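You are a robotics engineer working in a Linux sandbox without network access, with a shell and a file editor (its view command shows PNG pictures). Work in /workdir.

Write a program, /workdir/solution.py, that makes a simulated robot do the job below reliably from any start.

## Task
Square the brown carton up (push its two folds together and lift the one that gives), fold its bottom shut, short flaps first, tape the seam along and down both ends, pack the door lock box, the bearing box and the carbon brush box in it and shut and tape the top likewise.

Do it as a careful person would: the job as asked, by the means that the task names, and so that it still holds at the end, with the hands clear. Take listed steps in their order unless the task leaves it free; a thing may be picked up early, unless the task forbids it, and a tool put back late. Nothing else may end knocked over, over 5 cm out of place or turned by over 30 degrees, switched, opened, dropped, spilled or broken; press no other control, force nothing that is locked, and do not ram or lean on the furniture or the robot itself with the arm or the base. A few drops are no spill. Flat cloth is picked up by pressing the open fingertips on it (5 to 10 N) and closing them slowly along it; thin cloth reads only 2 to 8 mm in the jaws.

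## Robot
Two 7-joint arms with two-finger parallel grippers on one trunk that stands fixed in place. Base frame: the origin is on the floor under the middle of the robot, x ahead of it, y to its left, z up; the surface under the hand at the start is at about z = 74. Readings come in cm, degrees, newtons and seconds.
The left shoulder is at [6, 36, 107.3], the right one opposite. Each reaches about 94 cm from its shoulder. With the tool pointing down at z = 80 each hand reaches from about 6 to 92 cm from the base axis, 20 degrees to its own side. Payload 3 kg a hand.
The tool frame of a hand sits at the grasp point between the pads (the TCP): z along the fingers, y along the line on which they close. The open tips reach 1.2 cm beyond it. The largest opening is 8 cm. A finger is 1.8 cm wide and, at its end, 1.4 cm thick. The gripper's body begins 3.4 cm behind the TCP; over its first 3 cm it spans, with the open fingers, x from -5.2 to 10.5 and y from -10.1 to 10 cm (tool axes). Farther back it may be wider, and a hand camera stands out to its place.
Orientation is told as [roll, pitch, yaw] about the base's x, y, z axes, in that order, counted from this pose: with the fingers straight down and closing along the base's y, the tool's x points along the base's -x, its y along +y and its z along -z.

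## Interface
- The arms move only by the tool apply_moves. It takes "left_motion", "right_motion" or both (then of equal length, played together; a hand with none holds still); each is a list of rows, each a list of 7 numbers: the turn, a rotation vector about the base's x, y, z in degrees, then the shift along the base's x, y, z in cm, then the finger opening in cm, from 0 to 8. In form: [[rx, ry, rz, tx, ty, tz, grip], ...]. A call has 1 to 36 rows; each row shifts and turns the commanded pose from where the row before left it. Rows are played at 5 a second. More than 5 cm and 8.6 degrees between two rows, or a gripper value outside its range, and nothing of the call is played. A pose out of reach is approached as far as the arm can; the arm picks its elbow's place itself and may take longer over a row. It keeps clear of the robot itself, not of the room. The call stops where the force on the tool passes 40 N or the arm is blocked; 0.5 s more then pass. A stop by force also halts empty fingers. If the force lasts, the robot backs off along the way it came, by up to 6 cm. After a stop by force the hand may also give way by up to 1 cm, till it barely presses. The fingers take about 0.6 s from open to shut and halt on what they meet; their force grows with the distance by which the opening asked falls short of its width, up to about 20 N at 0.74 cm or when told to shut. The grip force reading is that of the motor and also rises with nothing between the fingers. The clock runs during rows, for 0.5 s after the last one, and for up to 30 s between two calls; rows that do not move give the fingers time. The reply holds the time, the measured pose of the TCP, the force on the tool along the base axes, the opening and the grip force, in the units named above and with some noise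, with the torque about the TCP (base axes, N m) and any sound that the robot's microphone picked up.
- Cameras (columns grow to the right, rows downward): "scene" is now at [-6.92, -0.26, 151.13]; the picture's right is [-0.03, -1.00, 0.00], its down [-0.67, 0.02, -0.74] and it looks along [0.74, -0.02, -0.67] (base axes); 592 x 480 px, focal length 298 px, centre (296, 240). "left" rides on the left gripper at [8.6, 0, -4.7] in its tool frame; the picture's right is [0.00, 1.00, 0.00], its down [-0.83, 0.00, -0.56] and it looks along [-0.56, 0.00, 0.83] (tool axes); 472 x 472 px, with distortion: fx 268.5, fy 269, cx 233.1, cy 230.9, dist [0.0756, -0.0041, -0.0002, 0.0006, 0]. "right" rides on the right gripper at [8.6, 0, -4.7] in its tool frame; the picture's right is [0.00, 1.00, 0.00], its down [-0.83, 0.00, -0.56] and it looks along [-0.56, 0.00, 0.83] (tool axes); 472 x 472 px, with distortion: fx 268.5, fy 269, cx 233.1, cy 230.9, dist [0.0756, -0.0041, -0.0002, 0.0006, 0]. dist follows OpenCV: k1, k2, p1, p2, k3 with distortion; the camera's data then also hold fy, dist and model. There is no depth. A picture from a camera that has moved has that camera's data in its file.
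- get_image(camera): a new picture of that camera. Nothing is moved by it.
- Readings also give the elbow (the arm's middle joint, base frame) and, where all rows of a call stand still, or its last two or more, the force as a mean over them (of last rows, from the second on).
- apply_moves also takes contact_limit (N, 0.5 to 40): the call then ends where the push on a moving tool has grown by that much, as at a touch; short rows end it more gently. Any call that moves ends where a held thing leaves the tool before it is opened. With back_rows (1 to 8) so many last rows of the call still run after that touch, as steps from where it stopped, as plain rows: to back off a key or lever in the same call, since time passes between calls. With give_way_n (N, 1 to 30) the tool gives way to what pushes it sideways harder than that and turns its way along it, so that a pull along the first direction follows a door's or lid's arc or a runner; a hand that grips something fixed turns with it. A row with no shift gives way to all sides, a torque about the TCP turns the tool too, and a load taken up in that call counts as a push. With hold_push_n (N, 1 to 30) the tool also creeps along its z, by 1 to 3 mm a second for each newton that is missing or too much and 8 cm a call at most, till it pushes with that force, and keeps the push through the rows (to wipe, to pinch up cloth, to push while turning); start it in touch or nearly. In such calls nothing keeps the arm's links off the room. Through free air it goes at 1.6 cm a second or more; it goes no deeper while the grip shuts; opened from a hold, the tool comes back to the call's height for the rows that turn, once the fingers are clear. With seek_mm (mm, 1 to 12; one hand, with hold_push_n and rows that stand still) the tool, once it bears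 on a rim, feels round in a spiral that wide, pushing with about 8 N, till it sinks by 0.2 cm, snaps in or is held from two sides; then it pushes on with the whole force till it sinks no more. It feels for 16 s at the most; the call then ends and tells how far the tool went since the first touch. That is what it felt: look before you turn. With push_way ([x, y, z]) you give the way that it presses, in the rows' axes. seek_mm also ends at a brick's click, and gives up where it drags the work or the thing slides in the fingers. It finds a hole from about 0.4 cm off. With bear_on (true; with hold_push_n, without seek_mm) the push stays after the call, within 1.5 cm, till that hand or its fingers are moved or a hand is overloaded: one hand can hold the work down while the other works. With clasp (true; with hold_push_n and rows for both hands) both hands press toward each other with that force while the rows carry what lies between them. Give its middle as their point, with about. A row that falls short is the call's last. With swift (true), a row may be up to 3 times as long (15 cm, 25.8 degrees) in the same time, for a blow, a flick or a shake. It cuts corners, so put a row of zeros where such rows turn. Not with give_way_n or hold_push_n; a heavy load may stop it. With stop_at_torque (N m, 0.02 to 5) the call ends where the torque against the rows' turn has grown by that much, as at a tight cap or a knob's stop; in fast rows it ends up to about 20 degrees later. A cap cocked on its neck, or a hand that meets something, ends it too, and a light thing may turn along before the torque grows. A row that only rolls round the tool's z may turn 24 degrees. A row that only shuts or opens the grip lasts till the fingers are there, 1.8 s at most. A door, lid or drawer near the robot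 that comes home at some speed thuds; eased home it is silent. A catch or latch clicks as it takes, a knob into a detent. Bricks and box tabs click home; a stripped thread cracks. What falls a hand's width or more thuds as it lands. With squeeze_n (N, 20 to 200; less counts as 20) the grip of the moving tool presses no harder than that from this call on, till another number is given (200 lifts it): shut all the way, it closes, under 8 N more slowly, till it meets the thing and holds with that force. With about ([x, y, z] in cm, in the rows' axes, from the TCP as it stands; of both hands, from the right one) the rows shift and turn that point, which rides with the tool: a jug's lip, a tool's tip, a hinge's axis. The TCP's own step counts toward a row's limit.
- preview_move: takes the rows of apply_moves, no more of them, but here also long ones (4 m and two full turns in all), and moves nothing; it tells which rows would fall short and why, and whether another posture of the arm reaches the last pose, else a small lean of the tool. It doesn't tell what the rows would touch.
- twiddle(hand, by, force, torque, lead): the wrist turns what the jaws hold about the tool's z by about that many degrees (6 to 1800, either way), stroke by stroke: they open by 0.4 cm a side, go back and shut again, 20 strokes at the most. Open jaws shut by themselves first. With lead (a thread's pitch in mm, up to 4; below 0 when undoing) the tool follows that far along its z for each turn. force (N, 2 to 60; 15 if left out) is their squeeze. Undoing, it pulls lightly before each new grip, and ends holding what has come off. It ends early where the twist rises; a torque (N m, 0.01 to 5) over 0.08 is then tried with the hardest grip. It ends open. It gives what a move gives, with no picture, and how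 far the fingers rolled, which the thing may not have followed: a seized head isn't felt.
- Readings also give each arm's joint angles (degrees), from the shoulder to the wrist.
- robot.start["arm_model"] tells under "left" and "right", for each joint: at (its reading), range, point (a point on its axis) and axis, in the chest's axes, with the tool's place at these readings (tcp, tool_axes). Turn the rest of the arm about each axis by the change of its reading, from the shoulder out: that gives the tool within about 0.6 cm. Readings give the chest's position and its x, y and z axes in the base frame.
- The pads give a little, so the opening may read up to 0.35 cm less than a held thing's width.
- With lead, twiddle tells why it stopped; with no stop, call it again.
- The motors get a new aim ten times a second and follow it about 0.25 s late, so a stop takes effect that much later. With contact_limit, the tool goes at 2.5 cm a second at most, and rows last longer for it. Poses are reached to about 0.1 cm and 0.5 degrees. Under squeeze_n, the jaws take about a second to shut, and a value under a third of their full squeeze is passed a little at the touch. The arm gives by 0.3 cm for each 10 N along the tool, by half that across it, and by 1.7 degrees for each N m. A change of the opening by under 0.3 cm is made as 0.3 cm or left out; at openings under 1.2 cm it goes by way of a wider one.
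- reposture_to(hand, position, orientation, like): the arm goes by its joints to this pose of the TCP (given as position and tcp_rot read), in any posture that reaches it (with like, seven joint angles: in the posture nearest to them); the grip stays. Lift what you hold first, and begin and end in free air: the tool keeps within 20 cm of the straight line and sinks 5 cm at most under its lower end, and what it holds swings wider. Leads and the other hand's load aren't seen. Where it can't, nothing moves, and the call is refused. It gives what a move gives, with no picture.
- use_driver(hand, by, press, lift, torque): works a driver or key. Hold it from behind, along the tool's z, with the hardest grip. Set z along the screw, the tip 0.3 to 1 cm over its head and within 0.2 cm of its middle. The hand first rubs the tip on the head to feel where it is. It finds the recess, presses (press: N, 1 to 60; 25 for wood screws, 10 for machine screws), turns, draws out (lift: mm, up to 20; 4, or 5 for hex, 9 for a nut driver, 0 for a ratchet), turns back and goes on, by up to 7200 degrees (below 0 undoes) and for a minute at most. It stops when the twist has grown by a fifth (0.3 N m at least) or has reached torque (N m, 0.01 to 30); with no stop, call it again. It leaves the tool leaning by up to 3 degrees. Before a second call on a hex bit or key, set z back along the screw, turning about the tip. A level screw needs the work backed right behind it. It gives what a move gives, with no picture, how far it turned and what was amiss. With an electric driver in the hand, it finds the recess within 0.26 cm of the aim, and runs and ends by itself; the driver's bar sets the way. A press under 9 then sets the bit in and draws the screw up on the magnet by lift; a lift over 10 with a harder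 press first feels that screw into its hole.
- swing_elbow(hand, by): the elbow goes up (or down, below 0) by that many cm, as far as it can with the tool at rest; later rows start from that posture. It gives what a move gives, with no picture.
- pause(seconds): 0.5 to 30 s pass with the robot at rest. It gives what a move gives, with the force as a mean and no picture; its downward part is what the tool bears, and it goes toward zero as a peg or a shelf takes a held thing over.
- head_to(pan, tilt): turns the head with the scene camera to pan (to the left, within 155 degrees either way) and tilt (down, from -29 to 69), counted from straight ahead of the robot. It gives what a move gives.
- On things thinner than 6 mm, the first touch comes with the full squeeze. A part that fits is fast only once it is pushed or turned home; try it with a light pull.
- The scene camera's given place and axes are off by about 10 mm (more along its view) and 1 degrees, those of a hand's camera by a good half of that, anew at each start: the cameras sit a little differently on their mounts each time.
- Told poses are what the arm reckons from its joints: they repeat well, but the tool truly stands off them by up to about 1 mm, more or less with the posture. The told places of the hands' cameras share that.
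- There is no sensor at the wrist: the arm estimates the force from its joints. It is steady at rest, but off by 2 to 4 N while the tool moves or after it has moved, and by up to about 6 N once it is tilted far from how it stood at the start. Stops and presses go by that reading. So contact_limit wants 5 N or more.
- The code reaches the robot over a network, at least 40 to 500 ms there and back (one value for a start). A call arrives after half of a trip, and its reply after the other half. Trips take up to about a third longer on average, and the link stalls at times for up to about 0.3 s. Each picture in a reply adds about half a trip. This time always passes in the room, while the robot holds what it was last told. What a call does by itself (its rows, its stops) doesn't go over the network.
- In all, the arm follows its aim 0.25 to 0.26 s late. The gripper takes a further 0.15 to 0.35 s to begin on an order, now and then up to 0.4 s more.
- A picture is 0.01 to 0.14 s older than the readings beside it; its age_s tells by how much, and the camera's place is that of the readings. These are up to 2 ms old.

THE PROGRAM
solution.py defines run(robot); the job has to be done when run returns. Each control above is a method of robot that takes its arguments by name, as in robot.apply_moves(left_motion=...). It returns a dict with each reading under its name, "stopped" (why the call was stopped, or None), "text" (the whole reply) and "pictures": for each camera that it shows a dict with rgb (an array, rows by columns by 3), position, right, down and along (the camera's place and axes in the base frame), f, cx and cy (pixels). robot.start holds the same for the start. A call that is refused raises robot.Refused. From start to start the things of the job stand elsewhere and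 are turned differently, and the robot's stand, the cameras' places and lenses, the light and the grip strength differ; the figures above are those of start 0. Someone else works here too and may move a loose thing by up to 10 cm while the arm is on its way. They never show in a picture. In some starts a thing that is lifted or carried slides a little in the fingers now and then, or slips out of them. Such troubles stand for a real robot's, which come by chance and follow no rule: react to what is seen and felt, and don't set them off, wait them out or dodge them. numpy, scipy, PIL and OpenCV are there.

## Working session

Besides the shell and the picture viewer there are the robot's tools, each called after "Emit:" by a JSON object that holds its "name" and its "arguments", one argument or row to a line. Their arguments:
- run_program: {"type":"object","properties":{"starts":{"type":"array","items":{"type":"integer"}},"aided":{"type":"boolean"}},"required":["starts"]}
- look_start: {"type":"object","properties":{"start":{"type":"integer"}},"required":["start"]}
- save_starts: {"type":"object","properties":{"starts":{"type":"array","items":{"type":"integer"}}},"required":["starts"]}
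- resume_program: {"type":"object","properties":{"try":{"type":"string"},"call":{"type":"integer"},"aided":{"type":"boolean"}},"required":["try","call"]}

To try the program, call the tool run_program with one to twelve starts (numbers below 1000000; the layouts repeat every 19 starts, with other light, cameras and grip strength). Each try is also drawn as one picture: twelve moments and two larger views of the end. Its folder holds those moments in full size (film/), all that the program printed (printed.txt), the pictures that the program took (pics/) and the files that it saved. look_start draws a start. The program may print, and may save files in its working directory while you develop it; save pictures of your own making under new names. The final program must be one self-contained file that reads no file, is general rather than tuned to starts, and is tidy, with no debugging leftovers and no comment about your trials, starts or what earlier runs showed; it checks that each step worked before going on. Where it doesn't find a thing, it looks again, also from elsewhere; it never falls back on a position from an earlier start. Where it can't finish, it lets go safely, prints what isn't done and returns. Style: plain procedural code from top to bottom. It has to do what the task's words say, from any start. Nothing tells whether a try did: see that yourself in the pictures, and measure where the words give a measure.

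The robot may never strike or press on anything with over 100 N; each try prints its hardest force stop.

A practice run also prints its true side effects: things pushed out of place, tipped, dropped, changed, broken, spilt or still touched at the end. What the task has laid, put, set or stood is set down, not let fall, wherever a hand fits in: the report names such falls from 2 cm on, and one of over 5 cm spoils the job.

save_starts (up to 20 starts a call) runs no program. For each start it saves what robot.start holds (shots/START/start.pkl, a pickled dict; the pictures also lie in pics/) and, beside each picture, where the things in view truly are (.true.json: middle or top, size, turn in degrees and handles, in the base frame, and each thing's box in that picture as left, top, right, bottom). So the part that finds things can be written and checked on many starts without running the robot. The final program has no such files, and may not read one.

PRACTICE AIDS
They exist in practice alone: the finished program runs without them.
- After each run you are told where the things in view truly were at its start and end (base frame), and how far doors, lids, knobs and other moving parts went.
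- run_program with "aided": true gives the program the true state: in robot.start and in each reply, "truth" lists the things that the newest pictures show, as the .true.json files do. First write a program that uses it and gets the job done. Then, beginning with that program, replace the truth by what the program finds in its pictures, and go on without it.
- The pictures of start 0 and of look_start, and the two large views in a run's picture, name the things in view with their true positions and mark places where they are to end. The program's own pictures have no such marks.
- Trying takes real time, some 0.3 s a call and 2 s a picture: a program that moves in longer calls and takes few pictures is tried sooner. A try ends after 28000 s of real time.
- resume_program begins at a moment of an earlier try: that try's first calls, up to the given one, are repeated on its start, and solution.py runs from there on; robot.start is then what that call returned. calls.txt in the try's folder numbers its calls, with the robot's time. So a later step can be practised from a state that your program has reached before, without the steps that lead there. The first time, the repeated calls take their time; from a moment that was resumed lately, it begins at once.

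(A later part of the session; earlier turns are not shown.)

```bash
cd /workdir/dev; sed -n 371,723p p/c_steps.py
```

```text
def fold_long_flaps(site, rim):
    """Crease them level; they spring back half way."""
    def at(angle, up=0.0):
        return on_flaps(SHORT, rim, angle, np.interp(angle, [-50, 0, 90], [6.5, 5, 3.5]), 35, up)

    travel(*at(-30, 9), site)
    go_both([at(-30)], site, step=2)
    go_both([at(angle) for angle in [*range(-20, 81, 10), 88]], site, step=1)
    note('long in')
    go_both([at(60), at(30), at(0), at(0, 10)], site, step=1.5)


def bend_flaps_out(site, half, hinge):
    def at(angle, up=0.0, gap=-0.9):
        return on_flaps(half, hinge, angle, 4.8, 20, up, gap)

    travel(*at(12, 9, -1.2), site)
    go_both([at(12, 0, -1.2)], site, step=2)
    go_both([at(angle) for angle in range(0, -101, -10)], site, step=1.2)
    go_both([at(-80), at(-60), at(-40), at(-25), at(-25, 9)], site, step=1.5)


def straddle(rim, height):
    """The left hand over the near end of the seam, one fingertip on each long flap."""
    return pose([-6.5, 0, rim + 0.2 + height], upright(0, 40), 7, (0.9, 0, 1.2))


# ---------------------------------------------------------------- the tape

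def gun_grip(gun, back=0.0):
    """The grip on the gun's handle, that far behind the roll."""
    return pose_on(gun, pose([-back, 0, TABLE + 1.9], upright(0, GUN_LEAN - 1), 5))


def grip_gun(target):
    go(right=[raised(target, 3)])
    if not go(right=[target], step=0.5, contact_limit=12):
        grip('right', 0)
        wait(0.5)
        if 1.8 < width('right') < 2.7:
            return True
    let_go('right')
    return False


def drag_gun(gun, goal):
    """Slide the gun over the table by the end of its handle."""
    travel(right=raised(gun_grip(gun, 9), 9), height=92)
    if grip_gun(gun_grip(gun, 9)):
        go(right=[opened(gun_grip(between(gun, goal, share), 9), 0) for share in (0.25, 0.5, 0.75, 1)], step=0.8, turn=3)
        let_go('right')
        state['gun'] = goal


def push_gun(roll, goal):
    """Press on the roll of a lying gun and slide it to a point."""
    heading, far = bearing('right', roll), stretch('right', roll) - REACH
    point = [-np.clip(far - 8, 0, 4), 0, TABLE + 5.8]
    press = pose(point, upright(0, np.interp(far, [-4, 8], [10, 45])), 1.0, (0.9, 0, 1.2))
    travel(right=raised(press, 6), site=(roll, heading), height=98)
    slide('right', press, (roll, heading), (goal, heading))
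    state['gun'] = (state['gun'][0] + goal - roll, state['gun'][1])


def tip_gun(roll, yaw, goal):
    """Take a gun that stands on its roll by that roll, carry it to a point and tip it over there, hub up."""
    rotation = upright(wrap(yaw + 12, 180) - 12, 20)
    top = pose(roll + Z * (TABLE + 9.3), rotation, 8)
    tipped = pose(goal + Z * (TABLE + 9), turn_about(rotz(yaw) @ X, 40) @ rotation, 0)
    travel(right=raised(top, 12), height=100)
    go(right=[top], step=0.5, contact_limit=12)
    grip('right', 0)
    note('pinched', 'scene')
    if width('right') > 4:
        state['gun'] = goal, yaw
        go(right=[pose(point + Z * (TABLE + 11), rotation, 0) for point in (roll, goal)] + [raised(tipped, 1)], step=1.5, turn=4)
        go(right=[tipped], step=0.3, contact_limit=12)
        note('tipped', 'scene')
    grip('right', 8)
    back_off()
    note('toppled', 'scene')
    travel(right=rest_pose('right'))
    elbows_up('right', allowed=25)


def lay_gun(gun, hub_up, goal):
    """Let the gun hang by the end of its handle, swing it forward and lay it at a point with the hub up."""
    def lowered(angle):
        point = goal + [18.5 - 28 * cos(angle), 0, TABLE + 2.1 + 28 * sin(angle)]
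        return pose(point, turn_about(Y, -angle) @ upright(last), 0)

    yaws = [(yaw_of(upright(gun[1] + half)), half if hub_up else 180 - half) for half in (0, 180)]
    first, last = min(yaws, key=lambda pair: np.abs(np.subtract(pair, MID_YAW)).max())
    end = pose(point_on(gun, [-9.5, 0, TABLE + 2.1]), upright(first), 6)
    travel(right=raised(end, 9), height=92)
    if grip_gun(end):
        state['gun'] = goal, 0.0
        top = np.array([state['spot'][0][0] + 2, goal[1] + 4, TABLE + 33])
        grip('right', 0, 22)
        go(right=[pose(top, upright(first), 0)], step=1.2)
        note('hanging', 'scene')
        grip('right', 0)
        go(right=[pose(top, upright(yaw), 0) for yaw in np.linspace(first, last, 4)], turn=5)
        note('turned', 'scene')
        go(right=[raised(lowered(50), 9), lowered(50)], step=1.5, turn=4)
        note('swung', 'scene')
        go(right=[lowered(angle) for angle in range(40, -1, -10)], step=1, turn=3)
        note('laid', 'scene')
        let_go('right')
        travel(right=rest_pose('right'))
        elbows_up('right', allowed=25)


def take_gun():
    """Grip the gun just behind its roll and lift it a little. Gives the grip."""
    for _ in range(8):
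        gun, hub_up = find_gun()
        target = gun_grip(gun)
        wrist = target[0] - 22 * target[1][:, 2]
        far = stretch('right', wrist) - (REACH - 1)
        if not hub_up:
            raise Trouble('the tape gun lies upside down')
        if far > 0:
            state.setdefault('gun home', gun)
            drag_gun(gun, (gun[0] - unit([wrist[0] - 6, wrist[1] + 36, 0]) * (far + 2), gun[1]))
            continue
        travel(right=raised(target, 9), height=92)
        if still_at('right', 'tape gun', gun_shape(), gun) and grip_gun(target):
            state.setdefault('gun home', gun)
            if lift('right', 'tape gun', opened(target, 0)):
                return opened(target, 0)
    raise Trouble('the tape gun could not be gripped')


def return_gun():
    """Bring the gun back to its place, however it lies."""
    home = state.setdefault('gun home', state['gun'])
    clearing = np.array([max(72, state['edge'] + 12.7), -49, 0])
    for _ in range(10):
        try:
            gun, hub_up = find_gun()
        except Trouble as trouble:
            print(trouble)
            (roll, yaw), standing = find_roll()
            if standing:
                attempt(tip_gun, roll, yaw, clearing)
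            else:
                attempt(push_gun, roll, clearing)
            continue
        end, askew = point_on(gun, [-9.5, 0, 0]), abs(gun[1] - home[1])
        if hub_up and apart(gun, home) < 2 and askew < 10:
            return
        if stretch('right', end) > REACH + 1.5 or end[1] > state['carton'][0][1] - 19:
            roll = point_on(gun, [HUB[0], HUB[1] if hub_up else -1, 0])
            attempt(push_gun, roll, clearing + roll - gun[0])
        elif hub_up and askew < 50:
            attempt(drag_gun, gun, home)
        else:
            attempt(lay_gun, gun, hub_up, home[0])
    raise Trouble('the tape gun is not back in its place')


def tape_seam(site, rim, pressing):
    """Lay one strip up the far end, along the seam and down the near end, and cut it."""
    def at(x, z, slope, y=0.0):
        point, rotation, _ = pose([x, y, rim + 0.2 + z], axes(Y, [-cos(slope), 0, sin(slope)]), 0, roller)
        return point, rotation @ upright().T @ upright(0, GUN_LEAN), 0

    def beside(height, y=5.8):
        return pose([-1, y, rim + 0.2 + height], axes([0, -cos(42), -sin(42)], Y), 8, (0.9, 0, 1.2))

    roller = ROLLER.copy()
    go(left=[pressing], step=0.6)
    go(right=[at(6, 6, 60, -25)], site=site)
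    go(right=[at(12, 4, 80, -12), at(12.5, 3.5, 84)], site=site, step=3)
    if has_slid('right', 'tape gun'):
        raise Trouble('the tape gun slid in the fingers')
    for depth in (10.2, 9.5):
        go(right=[at(12.5, -4.8, 86)], site=site, step=2.5)
        go(right=[at(depth, -4.8, 86), at(depth, -3.3, 86)], site=site, step=0.5)
        if 'rip' in state['heard']:
            break
    else:
        raise Trouble('the tape did not stick')
    note('far wall')
    go(right=[at(depth - 0.3, -1.2, 83), at(10.3, 0.3, 80), at(10.3, 2.4, 78), at(9.8, 2.4, 78)], site=site, step=0.5, turn=2)
    go(right=[at(9.8, -1.5, 78)], site=site, step=0.15, contact_limit=7)
    above = state['right'][0][2] - at(9.8, 0, 78)[0][2]
    print('touch', above)
    roller[0] -= above - 0.95
    go(left=[pressing], step=0.6)
    go(right=[at(9.8, 0.5, 78), at(7, 0.5, 70), at(3, 0.5, 65)], site=site, step=0.5, turn=2)
    note('third')

    go(left=[straddle(rim, 2), pose([-14, 4, rim + 4], upright(0, 32), 7), pose([-15, 17, rim + 7], upright(-20, 12), 8),
             pose([-6, 22, rim + 9], upright(-75, 25), 8), beside(6, 11), beside(2)], site=site)
    go(left=[beside(-1.0)], site=site, step=0.5)
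    note('beside')
    go(right=[at(0, 0.5, 60), at(-6, 0.5, 54), at(-10.3, 0.5, 48), at(-11.5, 0.4, 44), at(-12.4, -0.2, 34), at(-12.4, -1.6, 22)],
       site=site, step=0.7, turn=3)
    note('corner')
    go(right=[at(-10.7, -1.6, 22)], site=site, step=0.5)
    note('in')
    go(right=[at(-10.4, -4.5, 22)], site=site, step=0.5)
    note('near wall')
    go(right=[at(-10.7, -4.5, slope) for slope in range(22, 41, 3)], site=site)
    for slope in range(43, 68, 3):
        go(right=[at(-10.7, -4.5, slope)], site=site)
        if 'snap' in state['heard']:
            break
    note('cut')
    go(right=[at(-15, -4.5, 45)], site=site, step=1)
    go(right=[at(-15, 3, 45, -22)], site=site)
    go(left=[beside(3), beside(10, 14)], site=site)


def hold_shut(rim):
    """Press both long flaps level with the left hand. Gives the carton's site."""
    for _ in range(4):
        site = state['carton']
        travel(left=straddle(rim, 9), site=site)
        go(left=[straddle(rim, -1.0)], site=site, step=0.6)
        try:
            find_carton((rim, 90, 90, ALONG), hands=['right'], least=0.5)
            if apart(state['carton'], site) < 1:
                return state['carton']
        except Trouble as trouble:
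            print(trouble)
        go(left=[straddle(rim, 9)], site=site)
        find_carton((rim, 88, 38, ALONG), (rim, 90, 90, ALONG))
    raise Trouble('the flaps could not be held shut')


def use_gun(rim):
    """Hold the flaps shut, fetch the gun, tape the seam and set the gun down again."""
    site = hold_shut(rim)
    pressing = state['left']
    held = take_gun()
    drawn_back = pose([min(held[0][0], site[0][0] + 2), held[0][1], TABLE + 9], held[1], 0)
    try:
        go(right=[drawn_back], step=2.5)
        tape_seam(site, rim, pressing)
    except Slipped:
        state['gun'] = site_at(max(state['right'][0][0], site[0][0]), state['right'][0][1], 0)
        raise
    except Trouble as trouble:
        print(trouble)
        point, rotation, _ = raised(state['right'], 10)
        go(right=[(point, rotation, 0), (point - 22 * Y, rotation, 0)], step=2)
        go(left=[raised(state['left'], 10)])
        travel(left=rest_pose('left'))
    go(right=[drawn_back, raised(held, 4.5)], step=3)
    set_down('right', held)


def tape_shut(rim):
    for _ in range(5):
        if apart(state['carton'], state['spot']) > 2 or abs(state['carton'][1]) > 6:
            reshape(state['form'], centre, rim)
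        if not attempt(use_gun, rim):
            travel(left=rest_pose('left'))
            return_gun()
        if tape_holds(rim):
            return
    raise Trouble('the tape does not hold')


# ---------------------------------------------------------------- the job

def reshape(form, action, *arguments):
    """Work on the carton until it is seen to have a new form."""
    for _ in range(3):
        attempt(action, state['carton'], *arguments)
        if find_carton(form, state['form']) is form:
            return
    raise Trouble('the carton does not take the shape that it should')


def square_up():
    for _ in range(4):
        flat = bring_flat_carton()
        try:
            open_flat_carton(flat)
            find_carton((BOTTOM_RIM, 0, 0, turn_about(Y, -90) @ ACROSS))
            del state['on table']['carton']
            return
        except Trouble as trouble:
            print(trouble)
            back_off()
    raise Trouble('the carton could not be squared up')


def stand_up():
    reshape((BOTTOM_RIM, 0, 0, ACROSS), tip_over, LONG, [0, 0, 84], -50, 0, 2.6, 86.15)


def fold_shut(rim, flare):
    if flare:
        reshape((rim, 8, flare, ACROSS), raise_flaps, LONG, rim - BOARD)
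    reshape((rim, 88, flare, ACROSS), fold_short_flaps, rim)
    reshape((rim, 88, flare, ALONG), spin, SHORT, rim, flare, state['spot'])
    if flare:
        reshape((rim, 88, 0, ALONG), raise_flaps, SHORT, rim)
    reshape((rim, 88, 38, ALONG), fold_long_flaps, rim)


def turn_over():
    reshape((TOP_RIM, 0, 0, turn_about(Y, -90)), tip_over, SHORT, [0, 0, 86.1], -60, 2, 0, 84.3)
    reshape((TOP_RIM, 0, 0, ALONG), tip_over, SHORT, [-1, 0, 85.6], -70, 0, 1.3, 80.3)


def open_out():
    near = X * (state['edge'] + 9 - state['spot'][0][0])
    spots = [(state['spot'][0] + shift, 0.0) for shift in [*np.linspace(0 * X, near, 4), *np.linspace(near + Y, near + 6 * Y, 6)]]
    spot = next((spot for spot in spots if stretch('left', spot[0] + 2.4 * X) <= REACH), spots[-1])
    reshape((TOP_RIM, 0, FLARE, ALONG), bend_flaps_out, SHORT, TOP_RIM)
    reshape((TOP_RIM, 0, FLARE, ACROSS), spin, LONG, TOP_RIM - BOARD, 0, spot)
    reshape((TOP_RIM, FLARE, FLARE, ACROSS), bend_flaps_out, LONG, TOP_RIM - BOARD)


def pack_boxes():
    travel(right=rest_pose('right'))
    for name in BOXES:
        pack(name)
    find_carton(state['form'])


STEPS = (('look over the table', survey, ()),
         ('make room', make_room, ()),
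         ('square the carton up', square_up, ()),
         ('stand it bottom up', stand_up, ()),
         ('fold the bottom shut', fold_shut, (BOTTOM_RIM, 0)),
         ('tape the bottom', tape_shut, (BOTTOM_RIM,)),
         ('turn the carton over', turn_over, ()),
         ('bend the top flaps out', open_out, ()),
         ('pack the boxes', pack_boxes, ()),
         ('fold the top shut', fold_shut, (TOP_RIM, FLARE)),
         ('tape the top', tape_shut, (TOP_RIM,)),
         ('put the gun back', return_gun, ()))


def run(robot):
    state.update(robot=robot, reply=robot.start, left=(None, None, 8), right=(None, None, 8))
    state.update(left=measured('left'), right=measured('right'))
    for number, (_, step, arguments) in enumerate(STEPS):
        try:
            step(*arguments)
        except (Trouble, robot.Refused) as trouble:
            print('Stopped: %s. Not done: %s.' % (trouble, ', '.join(name for name, _, _ in STEPS[number:])))
            back_off()
            return
    travel(rest_pose('left'), rest_pose('right'))
```

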